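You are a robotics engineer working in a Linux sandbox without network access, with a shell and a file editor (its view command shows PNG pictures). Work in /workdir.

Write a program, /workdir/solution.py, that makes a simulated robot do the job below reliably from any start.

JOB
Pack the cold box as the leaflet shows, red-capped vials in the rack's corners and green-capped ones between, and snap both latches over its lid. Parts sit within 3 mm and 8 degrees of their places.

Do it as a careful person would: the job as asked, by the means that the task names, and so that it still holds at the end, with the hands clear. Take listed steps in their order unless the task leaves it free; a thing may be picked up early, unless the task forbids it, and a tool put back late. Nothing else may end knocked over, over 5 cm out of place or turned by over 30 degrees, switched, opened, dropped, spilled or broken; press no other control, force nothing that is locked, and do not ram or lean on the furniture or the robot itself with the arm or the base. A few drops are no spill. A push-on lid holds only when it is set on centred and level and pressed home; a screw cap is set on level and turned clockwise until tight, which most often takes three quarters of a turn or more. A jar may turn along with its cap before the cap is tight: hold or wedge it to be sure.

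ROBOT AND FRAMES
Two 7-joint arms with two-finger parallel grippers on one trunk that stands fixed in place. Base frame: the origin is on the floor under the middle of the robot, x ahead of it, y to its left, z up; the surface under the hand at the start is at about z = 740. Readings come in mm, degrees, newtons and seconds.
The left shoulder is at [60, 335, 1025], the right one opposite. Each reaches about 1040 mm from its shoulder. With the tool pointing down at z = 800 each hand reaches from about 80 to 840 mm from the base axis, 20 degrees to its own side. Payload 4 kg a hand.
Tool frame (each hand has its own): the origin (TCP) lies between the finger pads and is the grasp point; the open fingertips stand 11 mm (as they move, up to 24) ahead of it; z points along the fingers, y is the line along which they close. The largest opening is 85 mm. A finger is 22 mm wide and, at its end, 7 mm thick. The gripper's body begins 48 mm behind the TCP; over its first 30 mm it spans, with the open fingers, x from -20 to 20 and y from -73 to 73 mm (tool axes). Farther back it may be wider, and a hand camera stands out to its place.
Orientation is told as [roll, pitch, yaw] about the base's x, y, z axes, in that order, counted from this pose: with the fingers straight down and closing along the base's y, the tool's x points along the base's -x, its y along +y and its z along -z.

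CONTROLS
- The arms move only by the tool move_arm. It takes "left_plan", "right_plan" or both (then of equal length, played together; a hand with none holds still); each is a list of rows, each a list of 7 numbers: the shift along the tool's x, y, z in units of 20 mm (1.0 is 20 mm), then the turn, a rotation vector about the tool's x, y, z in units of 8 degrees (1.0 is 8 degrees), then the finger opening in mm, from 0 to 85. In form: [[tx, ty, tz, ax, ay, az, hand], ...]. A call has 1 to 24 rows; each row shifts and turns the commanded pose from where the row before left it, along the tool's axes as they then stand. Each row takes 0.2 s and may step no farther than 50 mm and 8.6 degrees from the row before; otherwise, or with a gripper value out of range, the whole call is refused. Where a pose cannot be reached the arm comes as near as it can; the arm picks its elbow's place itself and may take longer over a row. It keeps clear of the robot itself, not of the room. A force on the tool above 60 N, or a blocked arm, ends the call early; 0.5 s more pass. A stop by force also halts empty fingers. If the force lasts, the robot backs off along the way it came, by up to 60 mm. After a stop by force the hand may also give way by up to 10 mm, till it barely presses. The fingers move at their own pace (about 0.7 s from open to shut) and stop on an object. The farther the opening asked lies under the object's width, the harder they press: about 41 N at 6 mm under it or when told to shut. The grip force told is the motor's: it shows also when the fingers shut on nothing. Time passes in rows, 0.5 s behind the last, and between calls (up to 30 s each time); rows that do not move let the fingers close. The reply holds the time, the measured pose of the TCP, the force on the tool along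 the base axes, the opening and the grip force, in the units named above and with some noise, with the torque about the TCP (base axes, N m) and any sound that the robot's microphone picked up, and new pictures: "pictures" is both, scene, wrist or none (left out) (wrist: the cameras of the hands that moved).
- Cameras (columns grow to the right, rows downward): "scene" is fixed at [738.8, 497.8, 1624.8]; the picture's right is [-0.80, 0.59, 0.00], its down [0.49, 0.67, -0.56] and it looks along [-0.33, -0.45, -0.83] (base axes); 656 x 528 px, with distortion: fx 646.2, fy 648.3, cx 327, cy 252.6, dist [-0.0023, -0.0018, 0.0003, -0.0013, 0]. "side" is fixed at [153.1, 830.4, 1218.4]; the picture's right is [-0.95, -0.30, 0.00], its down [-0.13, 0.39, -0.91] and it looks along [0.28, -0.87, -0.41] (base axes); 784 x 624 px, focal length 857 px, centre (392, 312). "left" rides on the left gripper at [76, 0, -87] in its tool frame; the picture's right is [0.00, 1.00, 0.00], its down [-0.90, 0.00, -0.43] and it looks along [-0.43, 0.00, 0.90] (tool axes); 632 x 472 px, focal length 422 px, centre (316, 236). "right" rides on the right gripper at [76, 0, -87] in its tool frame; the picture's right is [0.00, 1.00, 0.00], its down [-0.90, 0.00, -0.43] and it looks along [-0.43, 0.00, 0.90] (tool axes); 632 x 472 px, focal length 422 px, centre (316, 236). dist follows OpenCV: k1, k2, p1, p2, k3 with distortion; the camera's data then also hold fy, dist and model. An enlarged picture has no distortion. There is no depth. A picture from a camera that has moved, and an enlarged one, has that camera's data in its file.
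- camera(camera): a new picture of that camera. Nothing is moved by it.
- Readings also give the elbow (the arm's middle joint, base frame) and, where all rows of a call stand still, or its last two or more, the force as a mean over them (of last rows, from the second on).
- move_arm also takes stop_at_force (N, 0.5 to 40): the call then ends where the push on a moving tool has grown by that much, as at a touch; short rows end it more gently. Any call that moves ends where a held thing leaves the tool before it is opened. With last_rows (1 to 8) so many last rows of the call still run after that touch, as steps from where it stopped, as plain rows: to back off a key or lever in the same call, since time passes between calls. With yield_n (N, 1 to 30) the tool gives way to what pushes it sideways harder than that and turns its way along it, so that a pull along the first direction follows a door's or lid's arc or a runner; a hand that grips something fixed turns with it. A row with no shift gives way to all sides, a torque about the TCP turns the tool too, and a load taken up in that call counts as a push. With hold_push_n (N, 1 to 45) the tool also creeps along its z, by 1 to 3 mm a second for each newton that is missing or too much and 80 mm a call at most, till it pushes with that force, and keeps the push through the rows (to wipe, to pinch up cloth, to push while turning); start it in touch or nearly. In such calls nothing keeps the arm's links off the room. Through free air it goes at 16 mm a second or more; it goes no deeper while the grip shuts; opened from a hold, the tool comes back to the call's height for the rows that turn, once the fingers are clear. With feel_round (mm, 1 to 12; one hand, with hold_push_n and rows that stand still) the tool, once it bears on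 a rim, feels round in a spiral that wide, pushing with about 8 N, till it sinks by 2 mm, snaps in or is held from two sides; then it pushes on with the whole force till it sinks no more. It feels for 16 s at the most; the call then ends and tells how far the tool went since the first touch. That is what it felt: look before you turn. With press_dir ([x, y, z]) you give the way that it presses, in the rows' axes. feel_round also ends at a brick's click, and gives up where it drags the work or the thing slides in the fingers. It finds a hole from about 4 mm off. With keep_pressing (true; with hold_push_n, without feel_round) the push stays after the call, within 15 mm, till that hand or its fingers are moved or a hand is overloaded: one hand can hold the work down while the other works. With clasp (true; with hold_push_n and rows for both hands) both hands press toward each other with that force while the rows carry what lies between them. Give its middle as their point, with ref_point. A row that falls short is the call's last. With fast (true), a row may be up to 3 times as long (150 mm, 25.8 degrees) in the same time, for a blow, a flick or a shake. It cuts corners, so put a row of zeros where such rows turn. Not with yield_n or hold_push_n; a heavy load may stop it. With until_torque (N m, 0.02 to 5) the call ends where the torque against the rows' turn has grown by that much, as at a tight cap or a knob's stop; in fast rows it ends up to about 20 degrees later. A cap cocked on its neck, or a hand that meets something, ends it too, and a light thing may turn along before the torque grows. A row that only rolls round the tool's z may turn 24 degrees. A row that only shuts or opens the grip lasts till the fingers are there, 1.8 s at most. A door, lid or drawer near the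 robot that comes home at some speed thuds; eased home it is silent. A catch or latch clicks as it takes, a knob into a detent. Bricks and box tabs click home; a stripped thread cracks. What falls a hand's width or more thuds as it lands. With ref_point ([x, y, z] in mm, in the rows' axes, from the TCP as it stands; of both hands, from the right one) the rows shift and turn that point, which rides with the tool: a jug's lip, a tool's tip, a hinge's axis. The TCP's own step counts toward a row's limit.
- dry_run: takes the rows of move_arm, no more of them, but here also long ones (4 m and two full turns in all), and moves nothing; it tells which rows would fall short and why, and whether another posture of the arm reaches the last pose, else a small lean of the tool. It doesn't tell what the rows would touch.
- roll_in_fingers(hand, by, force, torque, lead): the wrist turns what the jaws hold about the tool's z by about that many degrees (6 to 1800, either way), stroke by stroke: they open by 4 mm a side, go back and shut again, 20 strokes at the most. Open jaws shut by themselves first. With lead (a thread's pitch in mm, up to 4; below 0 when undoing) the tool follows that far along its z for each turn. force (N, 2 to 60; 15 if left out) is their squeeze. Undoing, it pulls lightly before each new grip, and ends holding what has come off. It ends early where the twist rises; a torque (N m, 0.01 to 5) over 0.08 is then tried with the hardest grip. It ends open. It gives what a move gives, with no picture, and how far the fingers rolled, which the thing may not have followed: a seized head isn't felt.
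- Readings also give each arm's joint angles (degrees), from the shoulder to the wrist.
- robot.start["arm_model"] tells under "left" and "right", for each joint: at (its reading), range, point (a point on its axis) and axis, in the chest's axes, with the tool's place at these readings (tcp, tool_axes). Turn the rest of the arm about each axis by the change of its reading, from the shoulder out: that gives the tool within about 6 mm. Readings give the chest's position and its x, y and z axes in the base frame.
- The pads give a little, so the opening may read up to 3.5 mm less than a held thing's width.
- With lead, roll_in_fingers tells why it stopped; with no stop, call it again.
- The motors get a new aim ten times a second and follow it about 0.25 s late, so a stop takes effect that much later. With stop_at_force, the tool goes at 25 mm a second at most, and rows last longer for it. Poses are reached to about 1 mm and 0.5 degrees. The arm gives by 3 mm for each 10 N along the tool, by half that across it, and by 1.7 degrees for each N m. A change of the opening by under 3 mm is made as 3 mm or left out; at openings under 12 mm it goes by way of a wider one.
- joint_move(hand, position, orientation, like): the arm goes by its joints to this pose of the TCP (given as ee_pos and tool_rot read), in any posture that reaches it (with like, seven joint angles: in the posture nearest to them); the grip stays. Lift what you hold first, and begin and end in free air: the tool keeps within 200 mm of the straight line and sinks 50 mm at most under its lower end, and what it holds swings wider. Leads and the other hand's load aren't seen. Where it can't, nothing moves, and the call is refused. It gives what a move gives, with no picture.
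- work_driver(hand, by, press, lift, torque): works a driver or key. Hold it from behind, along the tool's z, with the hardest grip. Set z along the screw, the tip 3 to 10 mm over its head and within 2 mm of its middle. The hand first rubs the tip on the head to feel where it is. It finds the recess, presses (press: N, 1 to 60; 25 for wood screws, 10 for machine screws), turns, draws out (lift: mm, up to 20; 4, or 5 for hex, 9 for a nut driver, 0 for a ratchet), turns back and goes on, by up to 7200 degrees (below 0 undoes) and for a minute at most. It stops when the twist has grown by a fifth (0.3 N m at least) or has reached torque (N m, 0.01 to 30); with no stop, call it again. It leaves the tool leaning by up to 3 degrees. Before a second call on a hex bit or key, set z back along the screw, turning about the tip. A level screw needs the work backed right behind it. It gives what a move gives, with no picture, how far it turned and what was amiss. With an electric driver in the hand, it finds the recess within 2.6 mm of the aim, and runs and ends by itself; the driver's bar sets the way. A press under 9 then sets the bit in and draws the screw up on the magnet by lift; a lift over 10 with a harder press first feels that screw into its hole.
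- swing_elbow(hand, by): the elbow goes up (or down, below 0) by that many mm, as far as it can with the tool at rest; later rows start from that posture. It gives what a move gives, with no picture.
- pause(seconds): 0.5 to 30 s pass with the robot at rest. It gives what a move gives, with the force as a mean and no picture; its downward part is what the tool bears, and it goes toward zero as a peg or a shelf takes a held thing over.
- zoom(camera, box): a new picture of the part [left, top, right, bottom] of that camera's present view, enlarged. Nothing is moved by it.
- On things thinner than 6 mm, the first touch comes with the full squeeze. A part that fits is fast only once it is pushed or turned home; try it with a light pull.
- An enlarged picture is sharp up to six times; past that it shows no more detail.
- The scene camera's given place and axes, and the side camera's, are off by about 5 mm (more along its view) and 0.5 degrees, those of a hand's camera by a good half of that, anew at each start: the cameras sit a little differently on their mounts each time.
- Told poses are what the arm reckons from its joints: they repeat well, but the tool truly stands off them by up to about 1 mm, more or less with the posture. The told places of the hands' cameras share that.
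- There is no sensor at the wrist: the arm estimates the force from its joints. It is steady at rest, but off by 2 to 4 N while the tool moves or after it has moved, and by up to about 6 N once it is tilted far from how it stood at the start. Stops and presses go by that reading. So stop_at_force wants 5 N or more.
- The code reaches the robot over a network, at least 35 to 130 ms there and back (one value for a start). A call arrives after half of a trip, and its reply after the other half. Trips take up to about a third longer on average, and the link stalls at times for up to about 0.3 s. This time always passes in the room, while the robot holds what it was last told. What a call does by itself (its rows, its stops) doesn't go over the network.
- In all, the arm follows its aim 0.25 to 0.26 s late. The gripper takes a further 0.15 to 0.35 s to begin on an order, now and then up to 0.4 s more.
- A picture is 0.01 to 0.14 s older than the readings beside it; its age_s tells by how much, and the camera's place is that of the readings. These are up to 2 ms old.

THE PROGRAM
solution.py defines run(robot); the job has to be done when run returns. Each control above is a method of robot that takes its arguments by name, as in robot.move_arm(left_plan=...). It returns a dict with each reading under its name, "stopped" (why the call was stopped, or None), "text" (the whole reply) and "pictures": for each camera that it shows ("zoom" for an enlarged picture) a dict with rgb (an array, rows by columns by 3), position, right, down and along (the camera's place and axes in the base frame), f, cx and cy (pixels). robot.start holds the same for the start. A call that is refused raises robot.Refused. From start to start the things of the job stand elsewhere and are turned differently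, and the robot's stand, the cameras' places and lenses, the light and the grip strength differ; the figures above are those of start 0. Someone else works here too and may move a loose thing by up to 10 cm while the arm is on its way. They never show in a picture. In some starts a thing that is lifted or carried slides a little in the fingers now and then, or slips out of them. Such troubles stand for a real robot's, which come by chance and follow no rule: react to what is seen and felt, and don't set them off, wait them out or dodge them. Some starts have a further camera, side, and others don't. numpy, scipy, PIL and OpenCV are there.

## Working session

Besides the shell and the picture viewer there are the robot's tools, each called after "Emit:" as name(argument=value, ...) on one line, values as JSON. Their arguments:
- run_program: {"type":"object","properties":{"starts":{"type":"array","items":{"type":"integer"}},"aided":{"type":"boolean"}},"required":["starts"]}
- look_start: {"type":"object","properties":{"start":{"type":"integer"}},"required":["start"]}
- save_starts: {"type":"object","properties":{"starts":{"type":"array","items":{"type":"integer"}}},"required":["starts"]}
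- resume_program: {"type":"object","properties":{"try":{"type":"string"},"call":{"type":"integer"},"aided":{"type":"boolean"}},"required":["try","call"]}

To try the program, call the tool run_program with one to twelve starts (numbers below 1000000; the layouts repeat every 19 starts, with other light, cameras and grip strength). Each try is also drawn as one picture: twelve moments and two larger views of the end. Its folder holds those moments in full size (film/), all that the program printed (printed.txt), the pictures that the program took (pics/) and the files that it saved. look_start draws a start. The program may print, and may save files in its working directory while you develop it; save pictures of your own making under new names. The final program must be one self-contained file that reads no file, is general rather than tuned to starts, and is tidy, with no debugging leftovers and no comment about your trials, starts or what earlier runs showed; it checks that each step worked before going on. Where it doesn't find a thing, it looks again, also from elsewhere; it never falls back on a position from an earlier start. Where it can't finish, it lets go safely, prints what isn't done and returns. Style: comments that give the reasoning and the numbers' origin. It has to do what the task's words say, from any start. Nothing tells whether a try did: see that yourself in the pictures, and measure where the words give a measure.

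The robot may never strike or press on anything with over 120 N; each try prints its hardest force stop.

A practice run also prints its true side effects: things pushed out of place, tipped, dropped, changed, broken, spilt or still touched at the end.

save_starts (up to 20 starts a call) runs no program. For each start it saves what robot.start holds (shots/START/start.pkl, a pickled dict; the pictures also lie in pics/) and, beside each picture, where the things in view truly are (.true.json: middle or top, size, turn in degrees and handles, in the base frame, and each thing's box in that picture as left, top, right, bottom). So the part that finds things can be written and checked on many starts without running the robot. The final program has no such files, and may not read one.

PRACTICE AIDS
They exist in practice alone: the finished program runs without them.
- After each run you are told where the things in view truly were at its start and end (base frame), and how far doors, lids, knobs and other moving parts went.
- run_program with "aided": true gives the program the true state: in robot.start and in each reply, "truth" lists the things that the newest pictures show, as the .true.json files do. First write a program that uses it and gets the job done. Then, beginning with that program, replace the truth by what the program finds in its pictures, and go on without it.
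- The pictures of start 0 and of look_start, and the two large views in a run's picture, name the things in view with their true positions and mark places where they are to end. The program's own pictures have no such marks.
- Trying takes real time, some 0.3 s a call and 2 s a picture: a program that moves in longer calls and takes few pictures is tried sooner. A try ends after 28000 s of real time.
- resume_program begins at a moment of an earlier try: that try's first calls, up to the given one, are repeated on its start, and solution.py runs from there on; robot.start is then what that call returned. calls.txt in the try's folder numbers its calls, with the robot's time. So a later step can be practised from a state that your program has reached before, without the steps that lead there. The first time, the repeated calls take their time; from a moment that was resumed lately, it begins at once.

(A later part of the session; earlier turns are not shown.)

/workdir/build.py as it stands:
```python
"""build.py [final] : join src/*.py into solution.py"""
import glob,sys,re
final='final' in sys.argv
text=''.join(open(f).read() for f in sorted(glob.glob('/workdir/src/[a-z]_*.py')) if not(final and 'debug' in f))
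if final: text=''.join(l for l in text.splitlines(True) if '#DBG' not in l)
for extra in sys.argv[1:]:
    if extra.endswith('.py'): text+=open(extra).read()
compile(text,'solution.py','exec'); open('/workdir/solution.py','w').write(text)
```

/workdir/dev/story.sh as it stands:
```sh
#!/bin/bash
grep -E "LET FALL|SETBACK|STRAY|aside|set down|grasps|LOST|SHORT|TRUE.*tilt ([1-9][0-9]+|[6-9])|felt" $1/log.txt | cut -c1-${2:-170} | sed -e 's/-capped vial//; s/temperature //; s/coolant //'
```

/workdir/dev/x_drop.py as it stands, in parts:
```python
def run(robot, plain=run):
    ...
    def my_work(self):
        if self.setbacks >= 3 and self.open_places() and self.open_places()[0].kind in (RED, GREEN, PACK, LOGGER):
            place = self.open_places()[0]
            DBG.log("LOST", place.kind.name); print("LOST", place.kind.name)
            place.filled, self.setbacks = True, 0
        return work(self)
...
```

View /tmp/stray20.png

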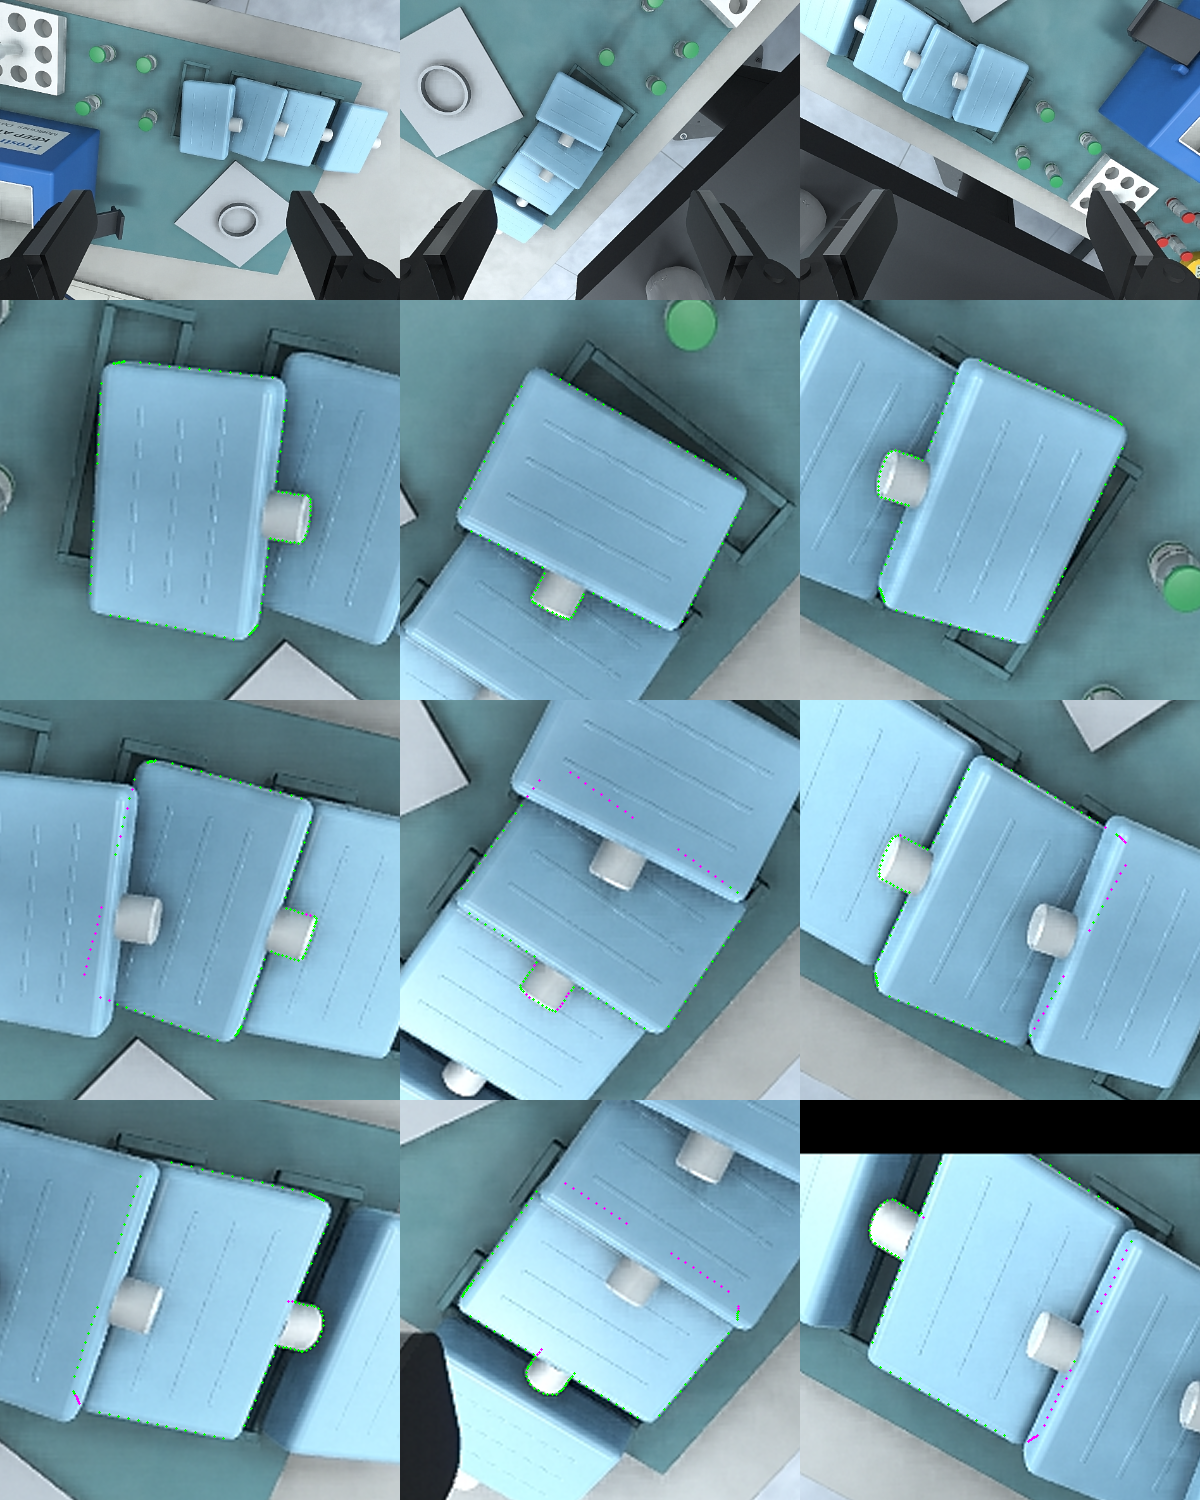

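View /tmp/stray153.png

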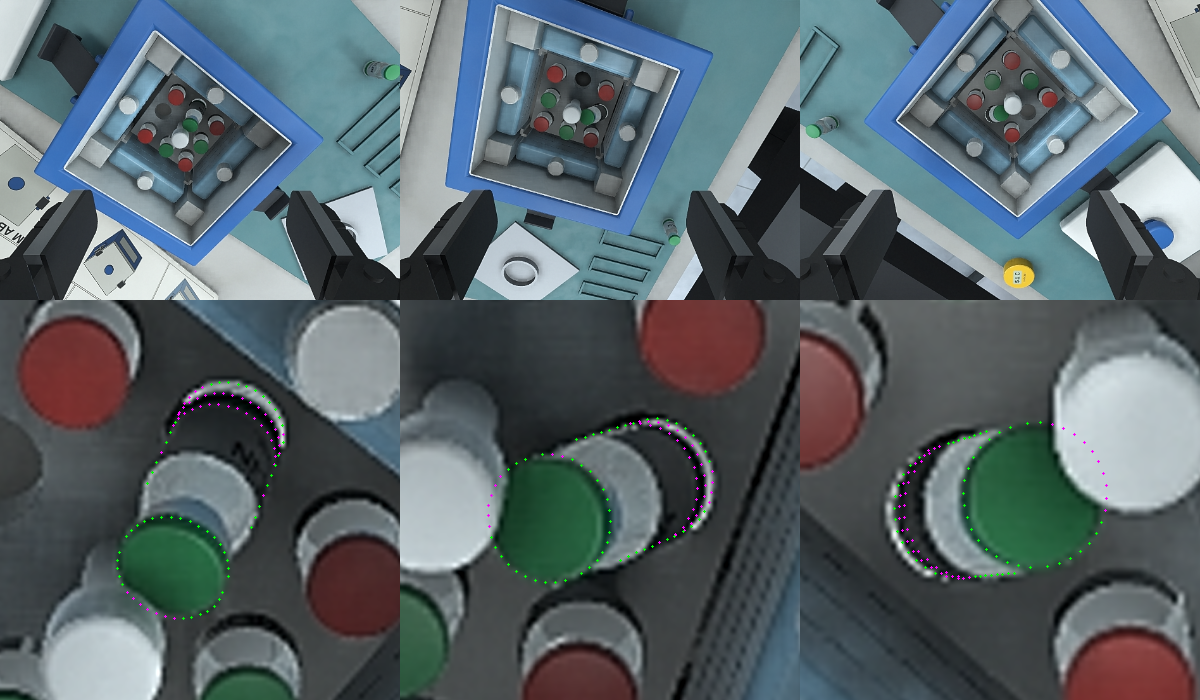

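```bash
cd /workdir; sed -i 's/self.setbacks >= 3 and/self.setbacks >= 2 and/' dev/x_drop.py; python3 build.py dev/x_drop.py
```

```text
(no output)
```

Emit:
run_program(starts=[2,7,8,9,12,13], aided=true)

```text
start 2: the program ran to its end; ended at 1370 s after 577 calls; force stops 0; side effects: none; picture: runs/022_start2/film.png
truly, at the start (base frame, mm): blue cold box middle [475.0, -70.0, 805.0], turned -90.0 degrees; coolant pack middle [338.0, 269.0, 782.0], turned 0.0 degrees; coolant pack middle [338.0, 216.0, 782.0], turned 0.0 degrees; coolant pack middle [338.0, 163.0, 782.0], turned 0.0 degrees; coolant pack middle [338.0, 110.0, 782.0], turned 0.0 degrees; white vial rack middle [317.0, -71.0, 780.0], turned -90.0 degrees; red-capped vial middle [348.0, -155.0, 767.0], turned -140.0 degrees; green-capped vial middle [348.0, 15.0, 767.0], turned -140.0 degrees; red-capped vial middle [349.0, -200.0, 767.0], turned -100.0 degrees; green-capped vial middle [348.0, 60.0, 767.0], turned -100.0 degrees; green-capped vial middle [303.0, 14.0, 767.0], turned -60.0 degrees; red-capped vial middle [303.0, -156.0, 767.0], turned -60.0 degrees; green-capped vial middle [303.0, 59.0, 767.0], turned -20.0 degrees; red-capped vial middle [298.0, -220.0, 767.0], turned 65.0 degrees; grey inner cover middle [491.0, 231.0, 754.0], turned 65.0 degrees; yellow temperature logger middle [309.0, -385.0, 756.0], turned -44.0 degrees
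truly, at the end (base frame, mm): blue cold box middle [473.0, -69.0, 805.0], turned -90.0 degrees; coolant pack middle [475.0, -77.0, 773.0], turned 2.0 degrees; coolant pack middle [528.0, -69.0, 798.0], turned 90.0 degrees; coolant pack middle [419.0, -70.0, 798.0], turned -90.0 degrees; coolant pack middle [474.0, -16.0, 798.0], turned 179.0 degrees; white vial rack middle [334.0, -90.0, 780.0], turned -91.0 degrees; red-capped vial middle [349.0, -156.0, 767.0], turned -140.0 degrees; green-capped vial middle [348.0, 14.0, 767.0], turned -140.0 degrees; red-capped vial middle [349.0, -201.0, 767.0], turned -100.0 degrees; green-capped vial middle [348.0, 59.0, 767.0], turned -100.0 degrees; green-capped vial middle [303.0, 14.0, 767.0], turned -60.0 degrees; red-capped vial middle [304.0, -156.0, 767.0], turned -60.0 degrees; green-capped vial middle [303.0, 59.0, 767.0], turned -20.0 degrees; red-capped vial middle [298.0, -220.0, 767.0], turned 65.0 degrees; grey inner cover middle [491.0, 231.0, 754.0], turned 65.0 degrees; yellow temperature logger middle [309.0, -385.0, 756.0], turned -44.0 degrees
Setback: the coolant pack was let fall
Setback: the coolant pack left the fingers
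Setback: the coolant pack left the fingers
Setback: no coolant pack stands within reach
LOST coolant pack
Setback: the vial rack was let fall
Setback: the vial rack left the fingers
Setback: the vial rack did not go in
Setback: the vial rack left the fingers
Setback: the vial rack did not go in
Not done: vial rack, red-capped vial, red-capped vial, red-capped vial, red-capped vial, green-capped vial, green-capped vial, green-capped vial, green-capped vial, inner cover, temperature logger, lid, right latch, left latch

start 7: the program ran to its end; ended at 1495 s after 786 calls; force stops 0; side effects: none; picture: runs/022_start7/film.png
truly, at the start (base frame, mm): blue cold box middle [482.0, -120.0, 805.0], turned -90.0 degrees; coolant pack middle [345.0, 220.0, 782.0], turned 0.0 degrees; coolant pack middle [345.0, 167.0, 782.0], turned 0.0 degrees; coolant pack middle [345.0, 114.0, 782.0], turned 0.0 degrees; coolant pack middle [345.0, 61.0, 782.0], turned 0.0 degrees; white vial rack middle [324.0, -120.0, 780.0], turned -90.0 degrees; red-capped vial middle [364.0, -215.0, 767.0], turned -33.0 degrees; green-capped vial middle [374.0, -34.0, 767.0], turned -53.0 degrees; red-capped vial middle [355.0, -250.0, 767.0], turned -100.0 degrees; green-capped vial middle [355.0, 10.0, 767.0], turned -100.0 degrees; green-capped vial middle [310.0, -35.0, 767.0], turned -60.0 degrees; red-capped vial middle [319.0, -199.0, 767.0], turned -6.0 degrees; green-capped vial middle [310.0, 10.0, 767.0], turned -20.0 degrees; red-capped vial middle [310.0, -250.0, 767.0], turned -20.0 degrees; grey inner cover middle [481.0, 73.0, 754.0], turned -70.0 degrees; yellow temperature logger middle [299.0, -411.0, 756.0], turned -110.0 degrees
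truly, at the end (base frame, mm): blue cold box middle [482.0, -120.0, 805.0], turned -90.0 degrees; coolant pack middle [474.0, 191.0, 782.0], turned 30.0 degrees; coolant pack middle [428.0, -120.0, 798.0], turned -90.0 degrees; coolant pack middle [535.0, -119.0, 798.0], turned 91.0 degrees; coolant pack middle [483.0, -67.0, 798.0], turned -180.0 degrees; white vial rack middle [482.0, -119.0, 796.0], turned -90.0 degrees; red-capped vial middle [507.0, -93.0, 787.0], turned -63.0 degrees; green-capped vial middle [507.0, -118.0, 787.0], turned -40.0 degrees; red-capped vial middle [457.0, -144.0, 787.0], turned 155.0 degrees; green-capped vial middle [355.0, 10.0, 767.0], turned -100.0 degrees; green-capped vial middle [457.0, -118.0, 787.0], turned -153.0 degrees; red-capped vial middle [458.0, -94.0, 787.0], turned 37.0 degrees; green-capped vial middle [482.0, -144.0, 787.0], turned -27.0 degrees; red-capped vial middle [508.0, -144.0, 787.0], turned -155.0 degrees; grey inner cover middle [483.0, -119.0, 841.0], turned -90.0 degrees; white cold box lid middle [482.0, -120.0, 880.0], turned 0.0 degrees
Setback: the coolant pack left the fingers
Setback: the coolant pack was let fall
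Setback: the left arm fell short of its aim
LOST coolant pack
Setback: the vial rack was let fall
Setback: the left arm fell short of its aim
Setback: row 1 steps farther than a row can; nothing moved
LOST green-capped vial
Setback: the green-capped vial was let fall
Setback: the temperature logger was let fall
Setback: a latch did not click
Setback: a latch did not click
Setback: a latch did not click
Setback: a latch did not click
Setback: a latch did not click
Not done: left latch

start 8: the program ran to its end; ended at 778 s after 365 calls; force stops 0; side effects: none; picture: runs/022_start8/film.png
truly, at the start (base frame, mm): blue cold box middle [482.0, -20.0, 805.0], turned -90.0 degrees; coolant pack middle [345.0, 320.0, 782.0], turned 0.0 degrees; coolant pack middle [345.0, 267.0, 782.0], turned 0.0 degrees; coolant pack middle [345.0, 214.0, 782.0], turned 0.0 degrees; coolant pack middle [345.0, 161.0, 782.0], turned 0.0 degrees; white vial rack middle [324.0, -20.0, 780.0], turned -90.0 degrees; red-capped vial middle [355.0, -105.0, 767.0], turned -140.0 degrees; green-capped vial middle [355.0, 65.0, 767.0], turned -140.0 degrees; red-capped vial middle [355.0, -150.0, 767.0], turned -100.0 degrees; green-capped vial middle [355.0, 110.0, 767.0], turned -100.0 degrees; green-capped vial middle [304.0, 77.0, 767.0], turned -127.0 degrees; red-capped vial middle [310.0, -105.0, 767.0], turned -60.0 degrees; green-capped vial middle [310.0, 110.0, 767.0], turned -20.0 degrees; red-capped vial middle [310.0, -150.0, 767.0], turned -20.0 degrees; grey inner cover middle [507.0, 264.0, 754.0], turned 139.0 degrees; yellow temperature logger middle [287.0, -231.0, 756.0], turned -71.0 degrees
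truly, at the end (base frame, mm): blue cold box middle [482.0, -20.0, 805.0], turned -90.0 degrees; coolant pack middle [345.0, 363.0, 755.0], turned 0.0 degrees; coolant pack middle [345.0, 293.0, 761.0], turned 0.0 degrees; coolant pack middle [428.0, -20.0, 798.0], turned -91.0 degrees; coolant pack middle [343.0, 190.0, 761.0], turned 1.0 degrees; white vial rack middle [482.0, -20.0, 796.0], turned -90.0 degrees; red-capped vial middle [355.0, -105.0, 767.0], turned -140.0 degrees; green-capped vial middle [355.0, 65.0, 767.0], turned -140.0 degrees; red-capped vial middle [355.0, -150.0, 767.0], turned -100.0 degrees; green-capped vial middle [355.0, 110.0, 767.0], turned -100.0 degrees; green-capped vial middle [304.0, 77.0, 767.0], turned -127.0 degrees; red-capped vial middle [310.0, -105.0, 767.0], turned -60.0 degrees; green-capped vial middle [310.0, 110.0, 767.0], turned -20.0 degrees; red-capped vial middle [310.0, -150.0, 767.0], turned -20.0 degrees; grey inner cover middle [507.0, 264.0, 754.0], turned 139.0 degrees; yellow temperature logger middle [287.0, -231.0, 756.0], turned -71.0 degrees
Setback: the coolant pack was let fall
Setback: the left arm fell short of its aim
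LOST coolant pack
Setback: the left arm fell short of its aim
Setback: the left arm fell short of its aim
LOST coolant pack
Setback: the left arm fell short of its aim
Setback: the left arm fell short of its aim
Setback: the left arm fell short of its aim
LOST coolant pack
Setback: the vial rack was let fall
Setback: the left arm fell short of its aim
Setback: the left arm fell short of its aim
Setback: the left arm fell short of its aim
Setback: the left arm fell short of its aim
Not done: vial rack, red-capped vial, red-capped vial, red-capped vial, red-capped vial, green-capped vial, green-capped vial, green-capped vial, green-capped vial, inner cover, temperature logger, lid, right latch, left latch

start 9: the program ran to its end; ended at 1445 s after 743 calls; force stops 0; side effects: none; picture: runs/022_start9/film.png
truly, at the start (base frame, mm): blue cold box middle [480.0, -73.0, 805.0], turned -89.0 degrees; coolant pack middle [339.0, 266.0, 782.0], turned 1.0 degrees; coolant pack middle [340.0, 213.0, 782.0], turned 1.0 degrees; coolant pack middle [340.0, 160.0, 782.0], turned 1.0 degrees; coolant pack middle [341.0, 107.0, 782.0], turned 1.0 degrees; white vial rack middle [322.0, -74.0, 780.0], turned -89.0 degrees; red-capped vial middle [354.0, -159.0, 767.0], turned -139.0 degrees; green-capped vial middle [352.0, 11.0, 767.0], turned -139.0 degrees; red-capped vial middle [355.0, -204.0, 767.0], turned -99.0 degrees; green-capped vial middle [351.0, 56.0, 767.0], turned -99.0 degrees; green-capped vial middle [295.0, -4.0, 767.0], turned -88.0 degrees; red-capped vial middle [294.0, -163.0, 767.0], turned -160.0 degrees; green-capped vial middle [297.0, 68.0, 767.0], turned 113.0 degrees; red-capped vial middle [310.0, -205.0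, 767.0], turned -19.0 degrees; grey inner cover middle [517.0, 137.0, 754.0], turned -18.0 degrees; yellow temperature logger middle [346.0, -355.0, 756.0], turned -105.0 degrees
truly, at the end (base frame, mm): blue cold box middle [480.0, -73.0, 805.0], turned -89.0 degrees; coolant pack middle [480.0, -126.0, 798.0], turned 1.0 degrees; coolant pack middle [427.0, -73.0, 798.0], turned -89.0 degrees; coolant pack middle [534.0, -72.0, 798.0], turned 91.0 degrees; coolant pack middle [479.0, -19.0, 798.0], turned -179.0 degrees; white vial rack middle [480.0, -73.0, 796.0], turned 1.0 degrees; red-capped vial middle [505.0, -47.0, 787.0], turned -168.0 degrees; green-capped vial middle [504.0, -72.0, 787.0], turned -79.0 degrees; red-capped vial middle [454.0, -48.0, 787.0], turned -87.0 degrees; green-capped vial middle [480.0, -97.0, 787.0], turned -25.0 degrees; green-capped vial middle [479.0, -48.0, 787.0], turned 106.0 degrees; red-capped vial middle [455.0, -99.0, 787.0], turned 156.0 degrees; green-capped vial middle [454.0, -74.0, 787.0], turned 9.0 degrees; red-capped vial middle [505.0, -97.0, 787.0], turned -139.0 degrees; grey inner cover middle [480.0, -72.0, 841.0], turned 0.0 degrees; yellow temperature logger middle [480.0, -71.0, 847.0], turned -149.0 degrees
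Setback: the vial rack was let fall
Setback: the red-capped vial was let fall
Setback: the green-capped vial was let fall
Setback: the green-capped vial was let fall

start 12: the program ran to its end; ended at 2320 s after 574 calls; force stops 0; side effects: none; picture: runs/022_start12/film.png
truly, at the start (base frame, mm): blue cold box middle [529.0, 83.0, 805.0], turned -88.0 degrees; coolant pack middle [378.0, 417.0, 782.0], turned 2.0 degrees; coolant pack middle [381.0, 364.0, 782.0], turned 2.0 degrees; coolant pack middle [383.0, 311.0, 782.0], turned 2.0 degrees; coolant pack middle [385.0, 258.0, 782.0], turned 2.0 degrees; white vial rack middle [371.0, 77.0, 780.0], turned -88.0 degrees; red-capped vial middle [406.0, -7.0, 767.0], turned -138.0 degrees; green-capped vial middle [399.0, 163.0, 767.0], turned -138.0 degrees; red-capped vial middle [408.0, -52.0, 767.0], turned -98.0 degrees; green-capped vial middle [397.0, 208.0, 767.0], turned -98.0 degrees; green-capped vial middle [341.0, 168.0, 767.0], turned 90.0 degrees; red-capped vial middle [361.0, -9.0, 767.0], turned -58.0 degrees; green-capped vial middle [352.0, 206.0, 767.0], turned -18.0 degrees; red-capped vial middle [363.0, -54.0, 767.0], turned -18.0 degrees; grey inner cover middle [582.0, 392.0, 754.0], turned -19.0 degrees; yellow temperature logger middle [375.0, -176.0, 756.0], turned 168.0 degrees
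truly, at the end (base frame, mm): blue cold box middle [529.0, 83.0, 805.0], turned -88.0 degrees; coolant pack middle [532.0, 29.0, 798.0], turned 2.0 degrees; coolant pack middle [476.0, 80.0, 798.0], turned -88.0 degrees; coolant pack middle [583.0, 85.0, 798.0], turned 92.0 degrees; coolant pack middle [527.0, 137.0, 798.0], turned -178.0 degrees; white vial rack middle [542.0, 84.0, 803.0], turned -88.0 degrees; red-capped vial middle [406.0, -7.0, 767.0], turned -138.0 degrees; green-capped vial middle [399.0, 163.0, 767.0], turned -138.0 degrees; red-capped vial middle [408.0, -52.0, 767.0], turned -98.0 degrees; green-capped vial middle [397.0, 208.0, 767.0], turned -98.0 degrees; green-capped vial middle [341.0, 168.0, 767.0], turned 90.0 degrees; red-capped vial middle [361.0, -9.0, 767.0], turned -58.0 degrees; green-capped vial middle [352.0, 206.0, 767.0], turned -18.0 degrees; red-capped vial middle [363.0, -54.0, 767.0], turned -18.0 degrees; grey inner cover middle [582.0, 392.0, 754.0], turned -19.0 degrees; yellow temperature logger middle [375.0, -176.0, 756.0], turned 168.0 degrees
Setback: the coolant pack was let fall
Setback: the coolant pack left the fingers
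Setback: the vial rack was let fall
Setback: no vial rack stands within reach
Setback: no vial rack stands within reach
Setback: no vial rack stands within reach
Setback: no vial rack stands within reach
Not done: vial rack, red-capped vial, red-capped vial, red-capped vial, red-capped vial, green-capped vial, green-capped vial, green-capped vial, green-capped vial, inner cover, temperature logger, lid, right latch, left latch

start 13: the program ran to its end; ended at 3303 s after 811 calls; force stops 0; side effects: none; picture: runs/022_start13/film.png
truly, at the start (base frame, mm): blue cold box middle [482.0, -20.0, 805.0], turned -90.0 degrees; coolant pack middle [345.0, 320.0, 782.0], turned 0.0 degrees; coolant pack middle [345.0, 267.0, 782.0], turned 0.0 degrees; coolant pack middle [345.0, 214.0, 782.0], turned 0.0 degrees; coolant pack middle [345.0, 161.0, 782.0], turned 0.0 degrees; white vial rack middle [324.0, -20.0, 780.0], turned -90.0 degrees; red-capped vial middle [355.0, -105.0, 767.0], turned -140.0 degrees; green-capped vial middle [366.0, 54.0, 767.0], turned 131.0 degrees; red-capped vial middle [355.0, -150.0, 767.0], turned -100.0 degrees; green-capped vial middle [369.0, 120.0, 767.0], turned 106.0 degrees; green-capped vial middle [310.0, 65.0, 767.0], turned -60.0 degrees; red-capped vial middle [310.0, -105.0, 767.0], turned -60.0 degrees; green-capped vial middle [310.0, 110.0, 767.0], turned -20.0 degrees; red-capped vial middle [310.0, -150.0, 767.0], turned -20.0 degrees; grey inner cover middle [488.0, 259.0, 754.0], turned -28.0 degrees; yellow temperature logger middle [295.0, -216.0, 756.0], turned 43.0 degrees
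truly, at the end (base frame, mm): blue cold box middle [481.0, -19.0, 805.0], turned -90.0 degrees; coolant pack middle [536.0, -19.0, 798.0], turned 90.0 degrees; coolant pack middle [481.0, 34.0, 798.0], turned -180.0 degrees; coolant pack middle [482.0, -73.0, 798.0], turned 0.0 degrees; coolant pack middle [427.0, -20.0, 798.0], turned 90.0 degrees; white vial rack middle [492.0, -21.0, 803.0], turned -89.0 degrees; red-capped vial middle [355.0, -105.0, 767.0], turned -140.0 degrees; green-capped vial middle [366.0, 54.0, 767.0], turned 131.0 degrees; red-capped vial middle [355.0, -150.0, 767.0], turned -100.0 degrees; green-capped vial middle [369.0, 120.0, 767.0], turned 106.0 degrees; green-capped vial middle [310.0, 65.0, 767.0], turned -60.0 degrees; red-capped vial middle [310.0, -105.0, 767.0], turned -60.0 degrees; green-capped vial middle [310.0, 110.0, 767.0], turned -20.0 degrees; red-capped vial middle [310.0, -150.0, 767.0], turned -20.0 degrees; grey inner cover middle [488.0, 259.0, 754.0], turned -28.0 degrees; yellow temperature logger middle [295.0, -216.0, 756.0], turned 43.0 degrees
Setback: the coolant pack was let fall
Setback: the coolant pack was let fall
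Setback: the vial rack was let fall
Setback: no vial rack stands within reach
Setback: no vial rack stands within reach
Setback: no vial rack stands within reach
Setback: no vial rack stands within reach
Not done: vial rack, red-capped vial, red-capped vial, red-capped vial, red-capped vial, green-capped vial, green-capped vial, green-capped vial, green-capped vial, inner cover, temperature logger, lid, right latch, left latch
```

```bash
cd /workdir; echo == 8; dev/story.sh runs/022_start8 200 | head -30; echo == 7; dev/story.sh runs/022_start7 200 | head -50
```

```text
== 8
[51 98s] LET FALL pack [-137.3  181.5  136.7]
[51 98s] SETBACK the pack was let fall [344.7 169.3 967.5] [-137.   189.3  219.2]
[71 143s] STRAY pack left [-137.4  206.8   20.9] 69
[71 143s] STRAY pack left [-136.6  313.    17. ] 76
[71 143s] STRAY pack left [-136.8  263.5   22.8] 70
[71 143s] grasps 30 w15 r1.5 m8 7.1| w15 r1.1 m8 6.9| w15 r1.0 m8 6.9| w15 r1.0 m8 6.8| w15 r1.4 m8 6.7|
[72 143s] aside pack w 14.8 open 34 up [0. 0. 1.] lean 22 to [-40. 190.   0.] 49
[83 189s] TRUE pack [-138.5  260.    21.9] tilt 67
[91 207s] set down [ 0.3 -0.7  1.  -0.1 -0.2  0.2] [ 0.1 -0.2  3.9]
[103 231s] SHORT [-0.1  1.8  0.2  0.3 -0.1 -4.1] [442.4 171.  968.3] [  66.   76.  126.  102.  114. -117. -175.]
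[103 231s] SETBACK the left arm fell short of its aim [441.2 172.4 968.5] [-40.5 192.2 220.4]
[103 231s] LOST pack
[126 282s] SHORT [ -0.2   1.   -0.7   0.9   0.  -14.2] [441.8 173.3 968.1] [  66.   76.  126.  102.  114. -117. -175.]
[126 282s] SETBACK the left arm fell short of its aim [441.3 174.2 967.4] [-40.5 194.3 219.3]
[149 334s] SHORT [ -0.2   0.9  -0.4   0.6  -0.4 -13. ] [441.9 175.1 968.1] [  66.   76.  126.  102.  114. -117. -176.]
[149 334s] SETBACK the left arm fell short of its aim [441.4 175.9 967.7] [-40.6 195.8 219.6]
[149 334s] LOST pack
[172 385s] SHORT [  0.1   0.3  -0.1   1.1  -0.2 -14.1] [442.  176.8 968.1] [  66.   76.  126.  102.  114. -118. -175.]
[172 385s] SETBACK the left arm fell short of its aim [441.7 176.9 968. ] [-40.2 196.8 219.5]
[218 472s] SHORT [  0.2   0.6  -0.7   1.   -0.3 -20.6] [470.3 141.4 968. ] [  66.   76.  123.   95.  109. -117. -175.]
[218 472s] SETBACK the left arm fell short of its aim [469.9 141.8 967.3] [-11.9 161.8 219.4]
[241 524s] SHORT [  0.6   0.4  -0.3   1.5  -0.2 -28.1] [470.4 142.7 967.9] [  66.   76.  123.   95.  109. -117. -176.]
[241 524s] SETBACK the left arm fell short of its aim [469.7 142.8 967.6] [-12.1 162.6 219.5]
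[241 524s] LOST pack
[269 575s] LET FALL vial rack [ -0.3  -0.6 136.3]
[269 575s] SETBACK the vial rack was let fall [482.4 -20.4 959.9] [  0.   -0.7 211.9]
[291 619s] SHORT [  0.5   0.5   0.4   1.3   0.1 -19.4] [483.4 -20.  968. ] [  73.   76.  118.   75.   97. -118. -175.]
[291 619s] SETBACK the left arm fell short of its aim [482.8 -19.5 968.4] [  0.9   0.2 220.4]
[314 665s] SHORT [ -0.4  -0.1  -0.8   2.6   0.2 -44.2] [483.5 -18.7 968. ] [  73.   76.  118.   75.   97. -117. -175.]
[314 665s] SETBACK the left arm fell short of its aim [484.  -18.8 967.2] [  1.7   1.  219.1]
== 7
[96 179s] SETBACK the pack left the fingers [345. 174. 843.] [-137.6  294.2   95.9]
[143 269s] LET FALL pack [ -1.2 -53.7 136.7]
[143 269s] SETBACK the pack was let fall [ 481.1 -167.3  965.8] [ -1.3 -46.5 218.9]
[163 315s] STRAY pack left [  0.8 -51.3  82.7] 59
[163 315s] grasps 30 w19 r2.0 m4 1.2| w19 r2.0 m4 1.2| w19 r1.9 m4 1.2| w19 r2.1 m4 1.1| w19 r1.3 m4 1.0|
[164 315s] aside pack w 19.0 open 45 up [0. 1. 0.] lean 12 to [-44.6 285.8  41. ] 20
[176 369s] set down [ 0.2  0.6 -0.3  0.1 -0.1  0.3] [-0.5 -1.1  5. ]
[187 391s] STRAY pack left [-15.  302.4  40.6] 90
[187 391s] grasps 42 w19 r4.1 m8 12.1| w19 r4.1 m8 12.1| w19 r4.5 m8 12.1| w19 r4.8 m8 12.1| w19 r4.7 m8 12.0|
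[188 391s] aside pack w 19.0 open 34 up [0. 0. 1.] lean 40 to [-10. 310.   0.] 50
[204 452s] set down [ 0.4  0.3  3.8  0.3  0.1 -0.1] [ 1.  -1.7  3.6]
[214 471s] SHORT [ -0.1   0.6   0.2   0.8   0.1 -21.2] [473.2 190.2 966.9] [  61.   76.  124.   97.  111. -118. -175.]
[214 471s] SETBACK the left arm fell short of its aim [472.9 190.7 967.1] [ -9.9 311.5 220.2]
[214 471s] LOST pack
[242 521s] LET FALL vial rack [-157.9   -0.7  136.5]
[242 521s] SETBACK the vial rack was let fall [ 323.3 -121.   959.4] [-158.5   -1.   212.2]
[418 789s] SHORT [ 70.9  75.9   9.5  11.7  -0.1 -82.5] [482.  -97.6 938.6] [  86.   83.  126.   92.   99. -117. -176.]
[418 789s] SETBACK the left arm fell short of its aim [402.2 -30.4 938.3] [-79.7  89.7 191.4]
[423 802s] set down [-0.1 -0.2  0.  -0.2 -0.1 -0.1] [-1.2  2.4  5.5]
[453 854s] SETBACK row 1 steps farther than a row can; nothing moved [428.5 -51.1 938.6] [-53.   68.8 191.7]
[453 854s] LOST green
[458 869s] set down [ 0.  -0.9 -0.  -0.   0.   0. ] [-1.5 -1.5  4.5]
[509 948s] LET FALL green [-172.5  129.3  137.4]
[509 948s] SETBACK the green was let fall [309.4  12.3 939.2] [-172.6  132.3  192.3]
[583 1063s] LET FALL logger [ -75.6 -120.9  135.9]
[583 1063s] SETBACK the logger was let fall [ 406.8 -240.5  916.4] [ -74.6 -120.6  169.5]
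[603 1096s] STRAY logger right [ -89.7 -132.    21.7] 49
[603 1096s] grasps 18 w46 r4.1 m8 12.4| w46 r4.2 m8 12.3| w46 r4.8 m8 12.3| w46 r5.1 m8 12.3| w46 r5.1 m8 12.2|
[604 1096s] aside logger w 46 open 55 up [0. 0. 1.] lean 8 to [-140. -200.    0.] 42
[610 1138s] TRUE yellow logger [ -89.5 -131.9   22.1] tilt 47
[617 1153s] set down [-0.7 -0.1  0.3  0.2 -0.2 -0.2] [ 1.4 -0.6  6.1]
[702 1321s] SETBACK a latch did not click [ 470.4  335.3 1129.8] [-15.5 457.3 383. ]
[721 1364s] SETBACK a latch did not click [ 470.3  334.7 1130.3] [-15.7 456.8 383.6]
[740 1406s] SETBACK a latch did not click [ 470.3  335.1 1130.1] [-15.3 457.1 383.7]
[759 1448s] SETBACK a latch did not click [ 470.2  335.5 1129.9] [-15.7 457.5 383. ]
[778 1491s] SETBACK a latch did not click [ 470.2  335.6 1130.3] [-15.9 457.6 383.6]
```

```bash
cd /workdir; grep -A22 "^\[67[0-9] " runs/022_start7/log.txt | cut -c1-220 | head -40; echo; awk '$1>430 && $1<475' runs/022_start7/joints.txt | head -40
```

```text
[670 1236s] lowered [ 0.3 -0.2 -0.2 -0.2  0.2 -0.2] [-0.3  0.3  1.8]
[673 1239s] placed [ 0.5 -0.2  0.   0.   0.  -0.3] [0.84, 75.0, 89.0, 0.11]
[675 1245s] swung right [-16.  42.  23.  97. -58. 100. 137.] [ 331.9 -416.1 1334.1]
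[677 1248s] lid [ 0.9  0.5 -0.   0.   0.  -0.3] [0.8, 94.0, 118.0, 0.23]
[679 1260s] STOP None ['heard: click'] [ 480.2 -237.7  874.9] [ 1.6 -2.5 -3.5] 0.0
[679 1260s] latch [  0.7 -91.9 126.5] [ 1.6 -2.5 -3.5] ['heard: click']
[683 1269s] swung right [-1. 13.  0. 76. -0. 91. 91.] [ 155.  -337.  1435.1]
[685 1285s] swung left [  9.  35.  15. 111. -78.  78. 130.] [ 302.1  296.9 1367. ]
[687 1287s] lid [ 0.8 -2.1 -0.2  0.   0.  -0.4] [0.97, 115.0, 119.0, 0.25]
[688 1292s] STOP stopped in row 15 (left hand): the force on the tool changed by as much as was asked; the commanded  [] [481.5  57.4 812.5] [2.4 1.4 2.4] 0.0
[692 1297s] lid [ 0.3 -0.1 -0.   0.   0.   0. ] [0.91, 108.0, 119.0, 0.25]
[693 1302s] STOP stopped in row 15 (left hand): the force on the tool changed by as much as was asked; the commanded  [] [481.4  57.4 811.9] [1.3 2.6 1.2] 0.0
[697 1307s] lid [-0.1  0.2  0.   0.   0.  -0. ] [0.92, 110.0, 119.0, 0.25]
[698 1312s] STOP stopped in row 15 (left hand): the force on the tool changed by as much as was asked; the commanded  [] [481.7  57.3 812.5] [3.1 0.9 1.2] 0.0
[702 1321s] swung left [ 0. 13.  2. 76. -1. 91. 92.] [ 156.1  335.1 1434. ]
[702 1321s] SETBACK a latch did not click [ 470.4  335.3 1129.8] [-15.5 457.3 383. ]
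[704 1328s] swung left [  9.  36.  14. 110. -78.  78. 130.] [ 305.9  297.  1365. ]
[706 1330s] lid [ 0.2 -0.2 -0.2  0.   0.   0.1] [0.92, 108.0, 117.0, 0.25]
[707 1335s] STOP stopped in row 15 (left hand): the force on the tool changed by as much as was asked; the commanded  [] [481.5  56.6 812. ] [1.8 1.5 1.6] 0.0
[711 1340s] lid [-0.1  0.1  0.1  0.   0.  -0.1] [0.92, 110.0, 119.0, 0.25]
[712 1345s] STOP stopped in row 15 (left hand): the force on the tool changed by as much as was asked; the commanded  [] [481.   57.9 812.7] [ 1.8  0.7 -0.1] 0.0
[716 1349s] lid [0.2 0.1 0.  0.  0.  0. ] [0.92, 110.0, 119.0, 0.25]
[717 1355s] STOP stopped in row 15 (left hand): the force on the tool changed by as much as was asked; the commanded  [] [481.1  57.9 812.1] [2.8 2.2 0.1] 0.0
[721 1364s] swung left [-0. 13.  1. 76. -0. 91. 91.] [ 156.1  336.  1434. ]
[721 1364s] SETBACK a latch did not click [ 470.3  334.7 1130.3] [-15.7 456.8 383.6]
[723 1370s] swung left [  9.  36.  14. 110. -78.  78. 130.] [ 306.   297.1 1363.9]
[725 1372s] lid [-0.2 -0.1 -0.2  0.   0.   0. ] [0.92, 110.0, 119.0, 0.26]
[726 1377s] STOP stopped in row 15 (left hand): the force on the tool changed by as much as was asked; the commanded  [] [481.9  56.4 811.4] [2.3 1.3 0.2] 0.0

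430.6 left 474.0 185.0 803.0 -150 413.0 289.0 1251.0 7.0 57.0 6.0 75.0 -26.0 84.0 -22.0
432.1 left 474.0 185.0 803.0 -150 413.0 289.0 1251.0 8.0 57.0 6.0 75.0 -26.0 85.0 -22.0
433.0 left 474.0 185.0 816.0 -150 408.0 290.0 1258.0 8.0 56.0 6.0 75.0 -26.0 86.0 -22.0
434.6 left 474.0 185.0 940.0 -150 363.0 292.0 1314.0 8.0 46.0 8.0 70.0 -25.0 100.0 -28.0
435.4 left 474.0 185.0 940.0 -150 364.0 292.0 1314.0 8.0 46.0 8.0 70.0 -26.0 100.0 -28.0
439.3 left 461.0 182.0 952.0 -150 36.0 92.0 1371.0 98.0 34.0 62.0 126.0 46.0 28.0 -115.0
441.2 left 461.0 183.0 952.0 -150 107.0 159.0 1407.0 76.0 24.0 29.0 126.0 64.0 44.0 -134.0
446.6 left 461.0 183.0 832.0 -150 136.0 36.0 1317.0 77.0 46.0 31.0 130.0 83.0 30.0 -166.0
448.8 left 461.0 181.0 798.0 -150 74.0 -35.0 1233.0 89.0 60.0 50.0 130.0 83.0 10.0 -172.0
450.8 left 462.0 182.0 789.0 -150 44.0 -59.0 1185.0 94.0 67.0 58.0 130.0 82.0 0.0 -173.0
452.0 left 461.0 183.0 789.0 -150 42.0 -60.0 1182.0 94.0 67.0 59.0 130.0 82.0 -2.0 -173.0
452.7 left 461.0 183.0 789.0 -150 42.0 -60.0 1182.0 94.0 67.0 59.0 130.0 82.0 -2.0 -173.0
453.9 left 461.0 183.0 789.0 -150 42.0 -60.0 1182.0 94.0 67.0 59.0 130.0 82.0 -2.0 -173.0
455.9 left 460.0 183.0 909.0 -150 81.0 87.0 1368.0 87.0 35.0 45.0 129.0 63.0 29.0 -137.0
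461.9 left 472.0 188.0 964.0 63 212.0 285.0 1415.0 19.0 22.0 4.0 95.0 174.0 -64.0 -75.0
463.1 left 472.0 188.0 967.0 57 208.0 276.0 1415.0 22.0 22.0 7.0 94.0 174.0 -65.0 -70.0
463.8 left 472.0 188.0 967.0 57 208.0 276.0 1415.0 22.0 22.0 7.0 94.0 174.0 -65.0 -70.0
466.8 left 473.0 189.0 967.0 138 183.0 242.0 1418.0 38.0 21.0 27.0 98.0 168.0 -61.0 -145.0
467.6 left 473.0 189.0 967.0 138 183.0 242.0 1418.0 38.0 21.0 27.0 98.0 168.0 -61.0 -145.0
470.7 left 472.0 190.0 967.0 -138 273.0 -20.0 1121.0 61.0 76.0 124.0 98.0 111.0 -118.0 -175.0
471.4 left 473.0 191.0 967.0 -138 274.0 -20.0 1122.0 61.0 76.0 124.0 97.0 111.0 -118.0 -175.0
```

```bash
cd /workdir; echo == 2; dev/story.sh runs/022_start2 200 | head -32;  echo == 12; dev/story.sh runs/022_start12 200 | head -24; grep fallen runs/022_start12/log.txt | sed -n 4,12p | cut -c1-150; echo == 13;  dev/story.sh runs/022_start13 200 | head -50
```

```text
== 2
[75 145s] LET FALL pack [-136.7  233.8  137.2]
[75 145s] SETBACK the pack was let fall [338.4 170.4 967.6] [-136.5  240.6  220.3]
[156 292s] SETBACK the pack left the fingers [312.1 171.1 845.4] [-162.4  240.9   97.9]
[205 384s] SETBACK the pack left the fingers [ 472.  -110.6  967. ] [ -3.  -40.1 219.5]
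[226 434s] STRAY pack left [ 1.8 -6.9 25.7] 90
[226 434s] grasps 6 w15 r-0.5 m0 -9.3| w15 r-0.3 m0 -10.1| w15 r-1.0 m0 -12.2| w15 r-0.9 m0 -14.1| w15 r-1.3 m0 -15.7|
[227 434s] aside pack w 14.8 open 18 up [1. 0. 0.] lean 8 to [-30.  151.6   9.5] 9
[241 498s] STRAY pack right [ 1.8 -6.7 26.1] 88
[241 498s] grasps 6 w15 r0.4 m0 -4.7| w15 r0.2 m0 -5.9| w15 r-0.2 m0 -8.6| w15 r-0.6 m0 -11.7| w15 r-0.7 m0 -12.0|
[250 548s] STRAY pack left [ 1.9 -6.8 25.4] 91
[250 548s] grasps 5 w15 r-0.6 m0 -11.3| w15 r-1.6 m0 -16.4| w15 r-1.9 m0 -19.3| w15 r-2.5 m0 -22.1| w15 r-2.2 m0 -23.1|
[251 548s] aside pack w 14.8 open 18 up [1. 0. 0.] lean 13 to [-30.  151.6   9.5] 14
[266 610s] STRAY pack right [ 1.9 -6.6 26. ] 89
[266 610s] grasps 6 w15 r-0.2 m0 -9.5| w15 r-0.3 m0 -10.3| w15 r-0.7 m0 -11.9| w15 r-0.7 m0 -12.0| w15 r-0.6 m0 -12.4|
[273 658s] STRAY pack left [ 1.8 -7.  25.1] 90
[273 658s] grasps 6 w15 r-0.2 m0 -8.7| w15 r-0.4 m0 -9.7| w15 r-0.4 m0 -11.2| w15 r-0.7 m0 -12.6| w15 r-0.9 m0 -14.6|
[274 658s] aside pack w 14.8 open 18 up [1. 0. 0.] lean 10 to [-30.  151.6   9.5] 10
[288 719s] STRAY pack right [ 1.5 -6.9 26.3] 87
[288 719s] grasps 6 w15 r-0.1 m0 -7.6| w15 r-0.0 m0 -9.3| w15 r-0.4 m0 -12.2| w15 r-1.3 m0 -14.0| w15 r-1.0 m0 -14.2|
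[289 753s] SETBACK no pack stands within reach [ 405.8  258.8 1062. ] [-69.5 329.  314.2]
[289 753s] LOST pack
[314 798s] LET FALL vial rack [-158.3    0.3  136.7]
[314 798s] SETBACK the vial rack was let fall [316.9 -69.9 960.1] [-157.9    0.3  212.4]
[338 843s] SETBACK the vial rack left the fingers [315.9 -68.8 960.8] [-158.9    1.5  213.3]
[392 951s] felt [-1.4 -0.1 -1.3] [1.2 0.2 6.7] ["left joints allow a turn about the tool's z of: [150.0, -270.0]", 'the left tool went since the first touch: [-1.5, 0.0, -1.1]']
[403 984s] felt [-2.4  4.  -1.3] [ 2.1 -2.2  6.6] ["left joints allow a turn about the tool's z of: [150.0, -270.0]", 'the left tool went since the first touch: [-2.2, 3.8, -1.2]']
[405 987s] SETBACK the vial rack did not go in [471.4 -66.9 955.8] [ -3.4   3.3 208.3]
[409 999s] set down [-0.3 -1.  -0.8 -0.   0.1 -0. ] [ 1.4 -1.6  5.1]
[461 1090s] SETBACK the vial rack left the fingers [473.3 -69.4 968.1] [  0.6  -0.2 220.3]
[482 1135s] STRAY vial rack left [ 0.7  0.2 67.2] 0
[482 1135s] grasps 6 w16 r4.1 m8 12.4| w16 r4.0 m8 12.4| w16 r4.2 m8 12.4| w16 r4.1 m8 12.4| w16 r4.4 m8 12.4|
[483 1135s] aside vial rack w 15.6 open 24 up [0. 0. 1.] lean 0 to [-140.  -20.    0.] 0
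== 12
[49 99s] LET FALL pack [-137.6  181.   137.3]
[49 99s] SETBACK the pack was let fall [383.8 265.4 967.5] [-137.8  188.3  220.7]
[99 190s] SETBACK the pack left the fingers [383.1 318.5 842.6] [-136.3  241.6   95.7]
[213 367s] LET FALL vial rack [  0.3   0.2 135.9]
[213 367s] SETBACK the vial rack was let fall [529.8  83.2 957.8] [  0.4   0.4 210.8]
[302 823s] SETBACK no vial rack stands within reach [365.9 407.6 966.6] [-149.8  331.   219.6]
[393 1354s] SETBACK no vial rack stands within reach [ 458.4  412.9 1060.8] [-56.9 332.5 313.8]
[483 1828s] SETBACK no vial rack stands within reach [ 459.1  413.  1059.8] [-56.  332.6 312.9]
[570 2315s] SETBACK no vial rack stands within reach [ 458.   412.3 1060.9] [-57.1 332.  314. ]
[257 542s] fallen vial rack q0.42/83/t91 q0.42/83/t91 q0.32/66/t103 q0.15/68/t1
[265 591s] fallen vial rack q0.64/108/t87 q0.50/117/t95 q0.49/115/t95 q0.44/117/t91
[272 637s] fallen vial rack q0.41/96/t99 q0.43/86/t89 q0.43/85/t93 q0.41/83/t90
[280 686s] fallen vial rack q0.30/64/t95 q0.27/52/t93
[288 731s] fallen vial rack q0.47/107/t95 q0.47/107/t95 q0.40/67/t86 q0.36/73/t94
[295 778s] fallen vial rack q0.46/108/t87 q0.44/92/t87 q0.36/73/t92 q0.33/77/t94
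[302 823s] fallen vial rack q0.47/121/t84 q0.54/105/t84 q0.47/114/t84 q0.48/101/t84
[323 896s] fallen vial rack q0.57/96/t84 q0.43/101/t84 q0.37/110/t84 q0.54/66/t81
[330 942s] fallen vial rack q0.52/96/t85 q0.51/93/t85 q0.45/106/t85 q0.43/101/t85
== 13
[55 105s] LET FALL pack [-37.2  95.7 136.8]
[55 105s] SETBACK the pack was let fall [438.7  71.9 968.1] [-43.2  91.9 219.4]
[76 157s] STRAY pack left [ 19.5 190.8  13.4] 91
[76 157s] grasps 42 w68 r4.1 m4 7.5| w68 r4.0 m4 7.5| w68 r4.0 m4 7.5| w68 r3.9 m4 7.5| w68 r4.0 m4 7.5|
[82 202s] STRAY pack left [ 19.4 190.9  13.5] 90
[82 202s] grasps 42 w68 r4.0 m4 7.7| w68 r4.1 m4 7.6| w68 r4.0 m4 7.6| w68 r4.0 m4 7.6| w68 r4.0 m4 7.6|
[196 536s] STRAY pack left [ 20.6 189.7  13.4] 91
[196 536s] grasps 42 w68 r4.0 m4 7.6| w68 r4.0 m4 7.5| w68 r4.0 m4 7.5| w68 r4.0 m4 7.5| w68 r4.0 m4 7.5|
[205 586s] STRAY pack left [ 20.6 189.9  13.1] 89
[205 586s] grasps 42 w68 r4.0 m4 7.5| w68 r4.0 m4 7.4| w68 r4.0 m4 7.4| w68 r4.0 m4 7.4| w68 r4.0 m4 7.4|
[213 633s] STRAY pack left [ 20.5 189.8  13.1] 90
[213 633s] grasps 42 w68 r4.1 m4 7.6| w68 r4.0 m4 7.6| w68 r4.1 m4 7.6| w68 r4.1 m4 7.6| w68 r4.1 m4 7.6|
[220 680s] STRAY pack left [ 20.6 190.1  13.5] 88
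[220 680s] grasps 42 w56 r4.0 m4 7.4| w56 r4.1 m4 7.4| w56 r4.1 m4 7.4| w68 r4.0 m4 7.4| w68 r4.0 m4 7.4|
[234 749s] STRAY pack left [ 20.6 189.9  13.6] 90
[234 749s] grasps 42 w68 r4.0 m4 7.6| w68 r4.0 m4 7.6| w68 r4.0 m4 7.6| w68 r4.0 m4 7.6| w68 r4.0 m4 7.6|
[281 988s] STRAY pack left [ 20.4 190.1  13.6] 91
[281 988s] grasps 42 w68 r4.0 m4 7.5| w68 r4.0 m4 7.5| w68 r4.0 m4 7.5| w68 r4.0 m4 7.5| w68 r4.1 m4 7.5|
[282 988s] aside pack w 68 open 76 up [0. 1. 0.] lean 35 to [-45.8 354.6  41. ] 50
[299 1057s] set down [ 0.1  0.1  0.2 -0.2  0.4  0. ] [-0.6 -1.2  7.8]
[308 1076s] STRAY pack left [-63.4 325.6  42.3] 90
[308 1076s] grasps 42 w19 r4.2 m8 12.1| w19 r4.0 m8 12.1| w19 r4.1 m8 12.1| w19 r4.2 m8 12.1| w19 r4.1 m8 12.1|
[309 1076s] aside pack w 19.0 open 28 up [0. 0. 1.] lean 40 to [-50. 150.   0.] 50
[327 1137s] set down [ 0.5 -0.4 -0.   0.2 -0.   0. ] [-0.6  0.4  3.1]
[349 1189s] LET FALL pack [-50.4 148.  136.6]
[349 1189s] SETBACK the pack was let fall [422.9 129.  967.6] [-58.1 148.5 218.9]
[448 1339s] LET FALL vial rack [ -0.4  -0.7 136.7]
[448 1339s] SETBACK the vial rack was let fall [481.3 -20.2 961.4] [ -0.   -1.2 212.7]
[539 1788s] SETBACK no vial rack stands within reach [330.  311.  968.6] [-149.9  330.7  219.8]
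[631 2314s] SETBACK no vial rack stands within reach [ 410.6  310.6 1060.9] [-69.1 330.3 312. ]
[719 2808s] SETBACK no vial rack stands within reach [ 410.5  309.9 1060.9] [-69.3 329.6 312.2]
[805 3299s] SETBACK no vial rack stands within reach [ 409.6  310.4 1059. ] [-69.9 330.1 310.3]
```

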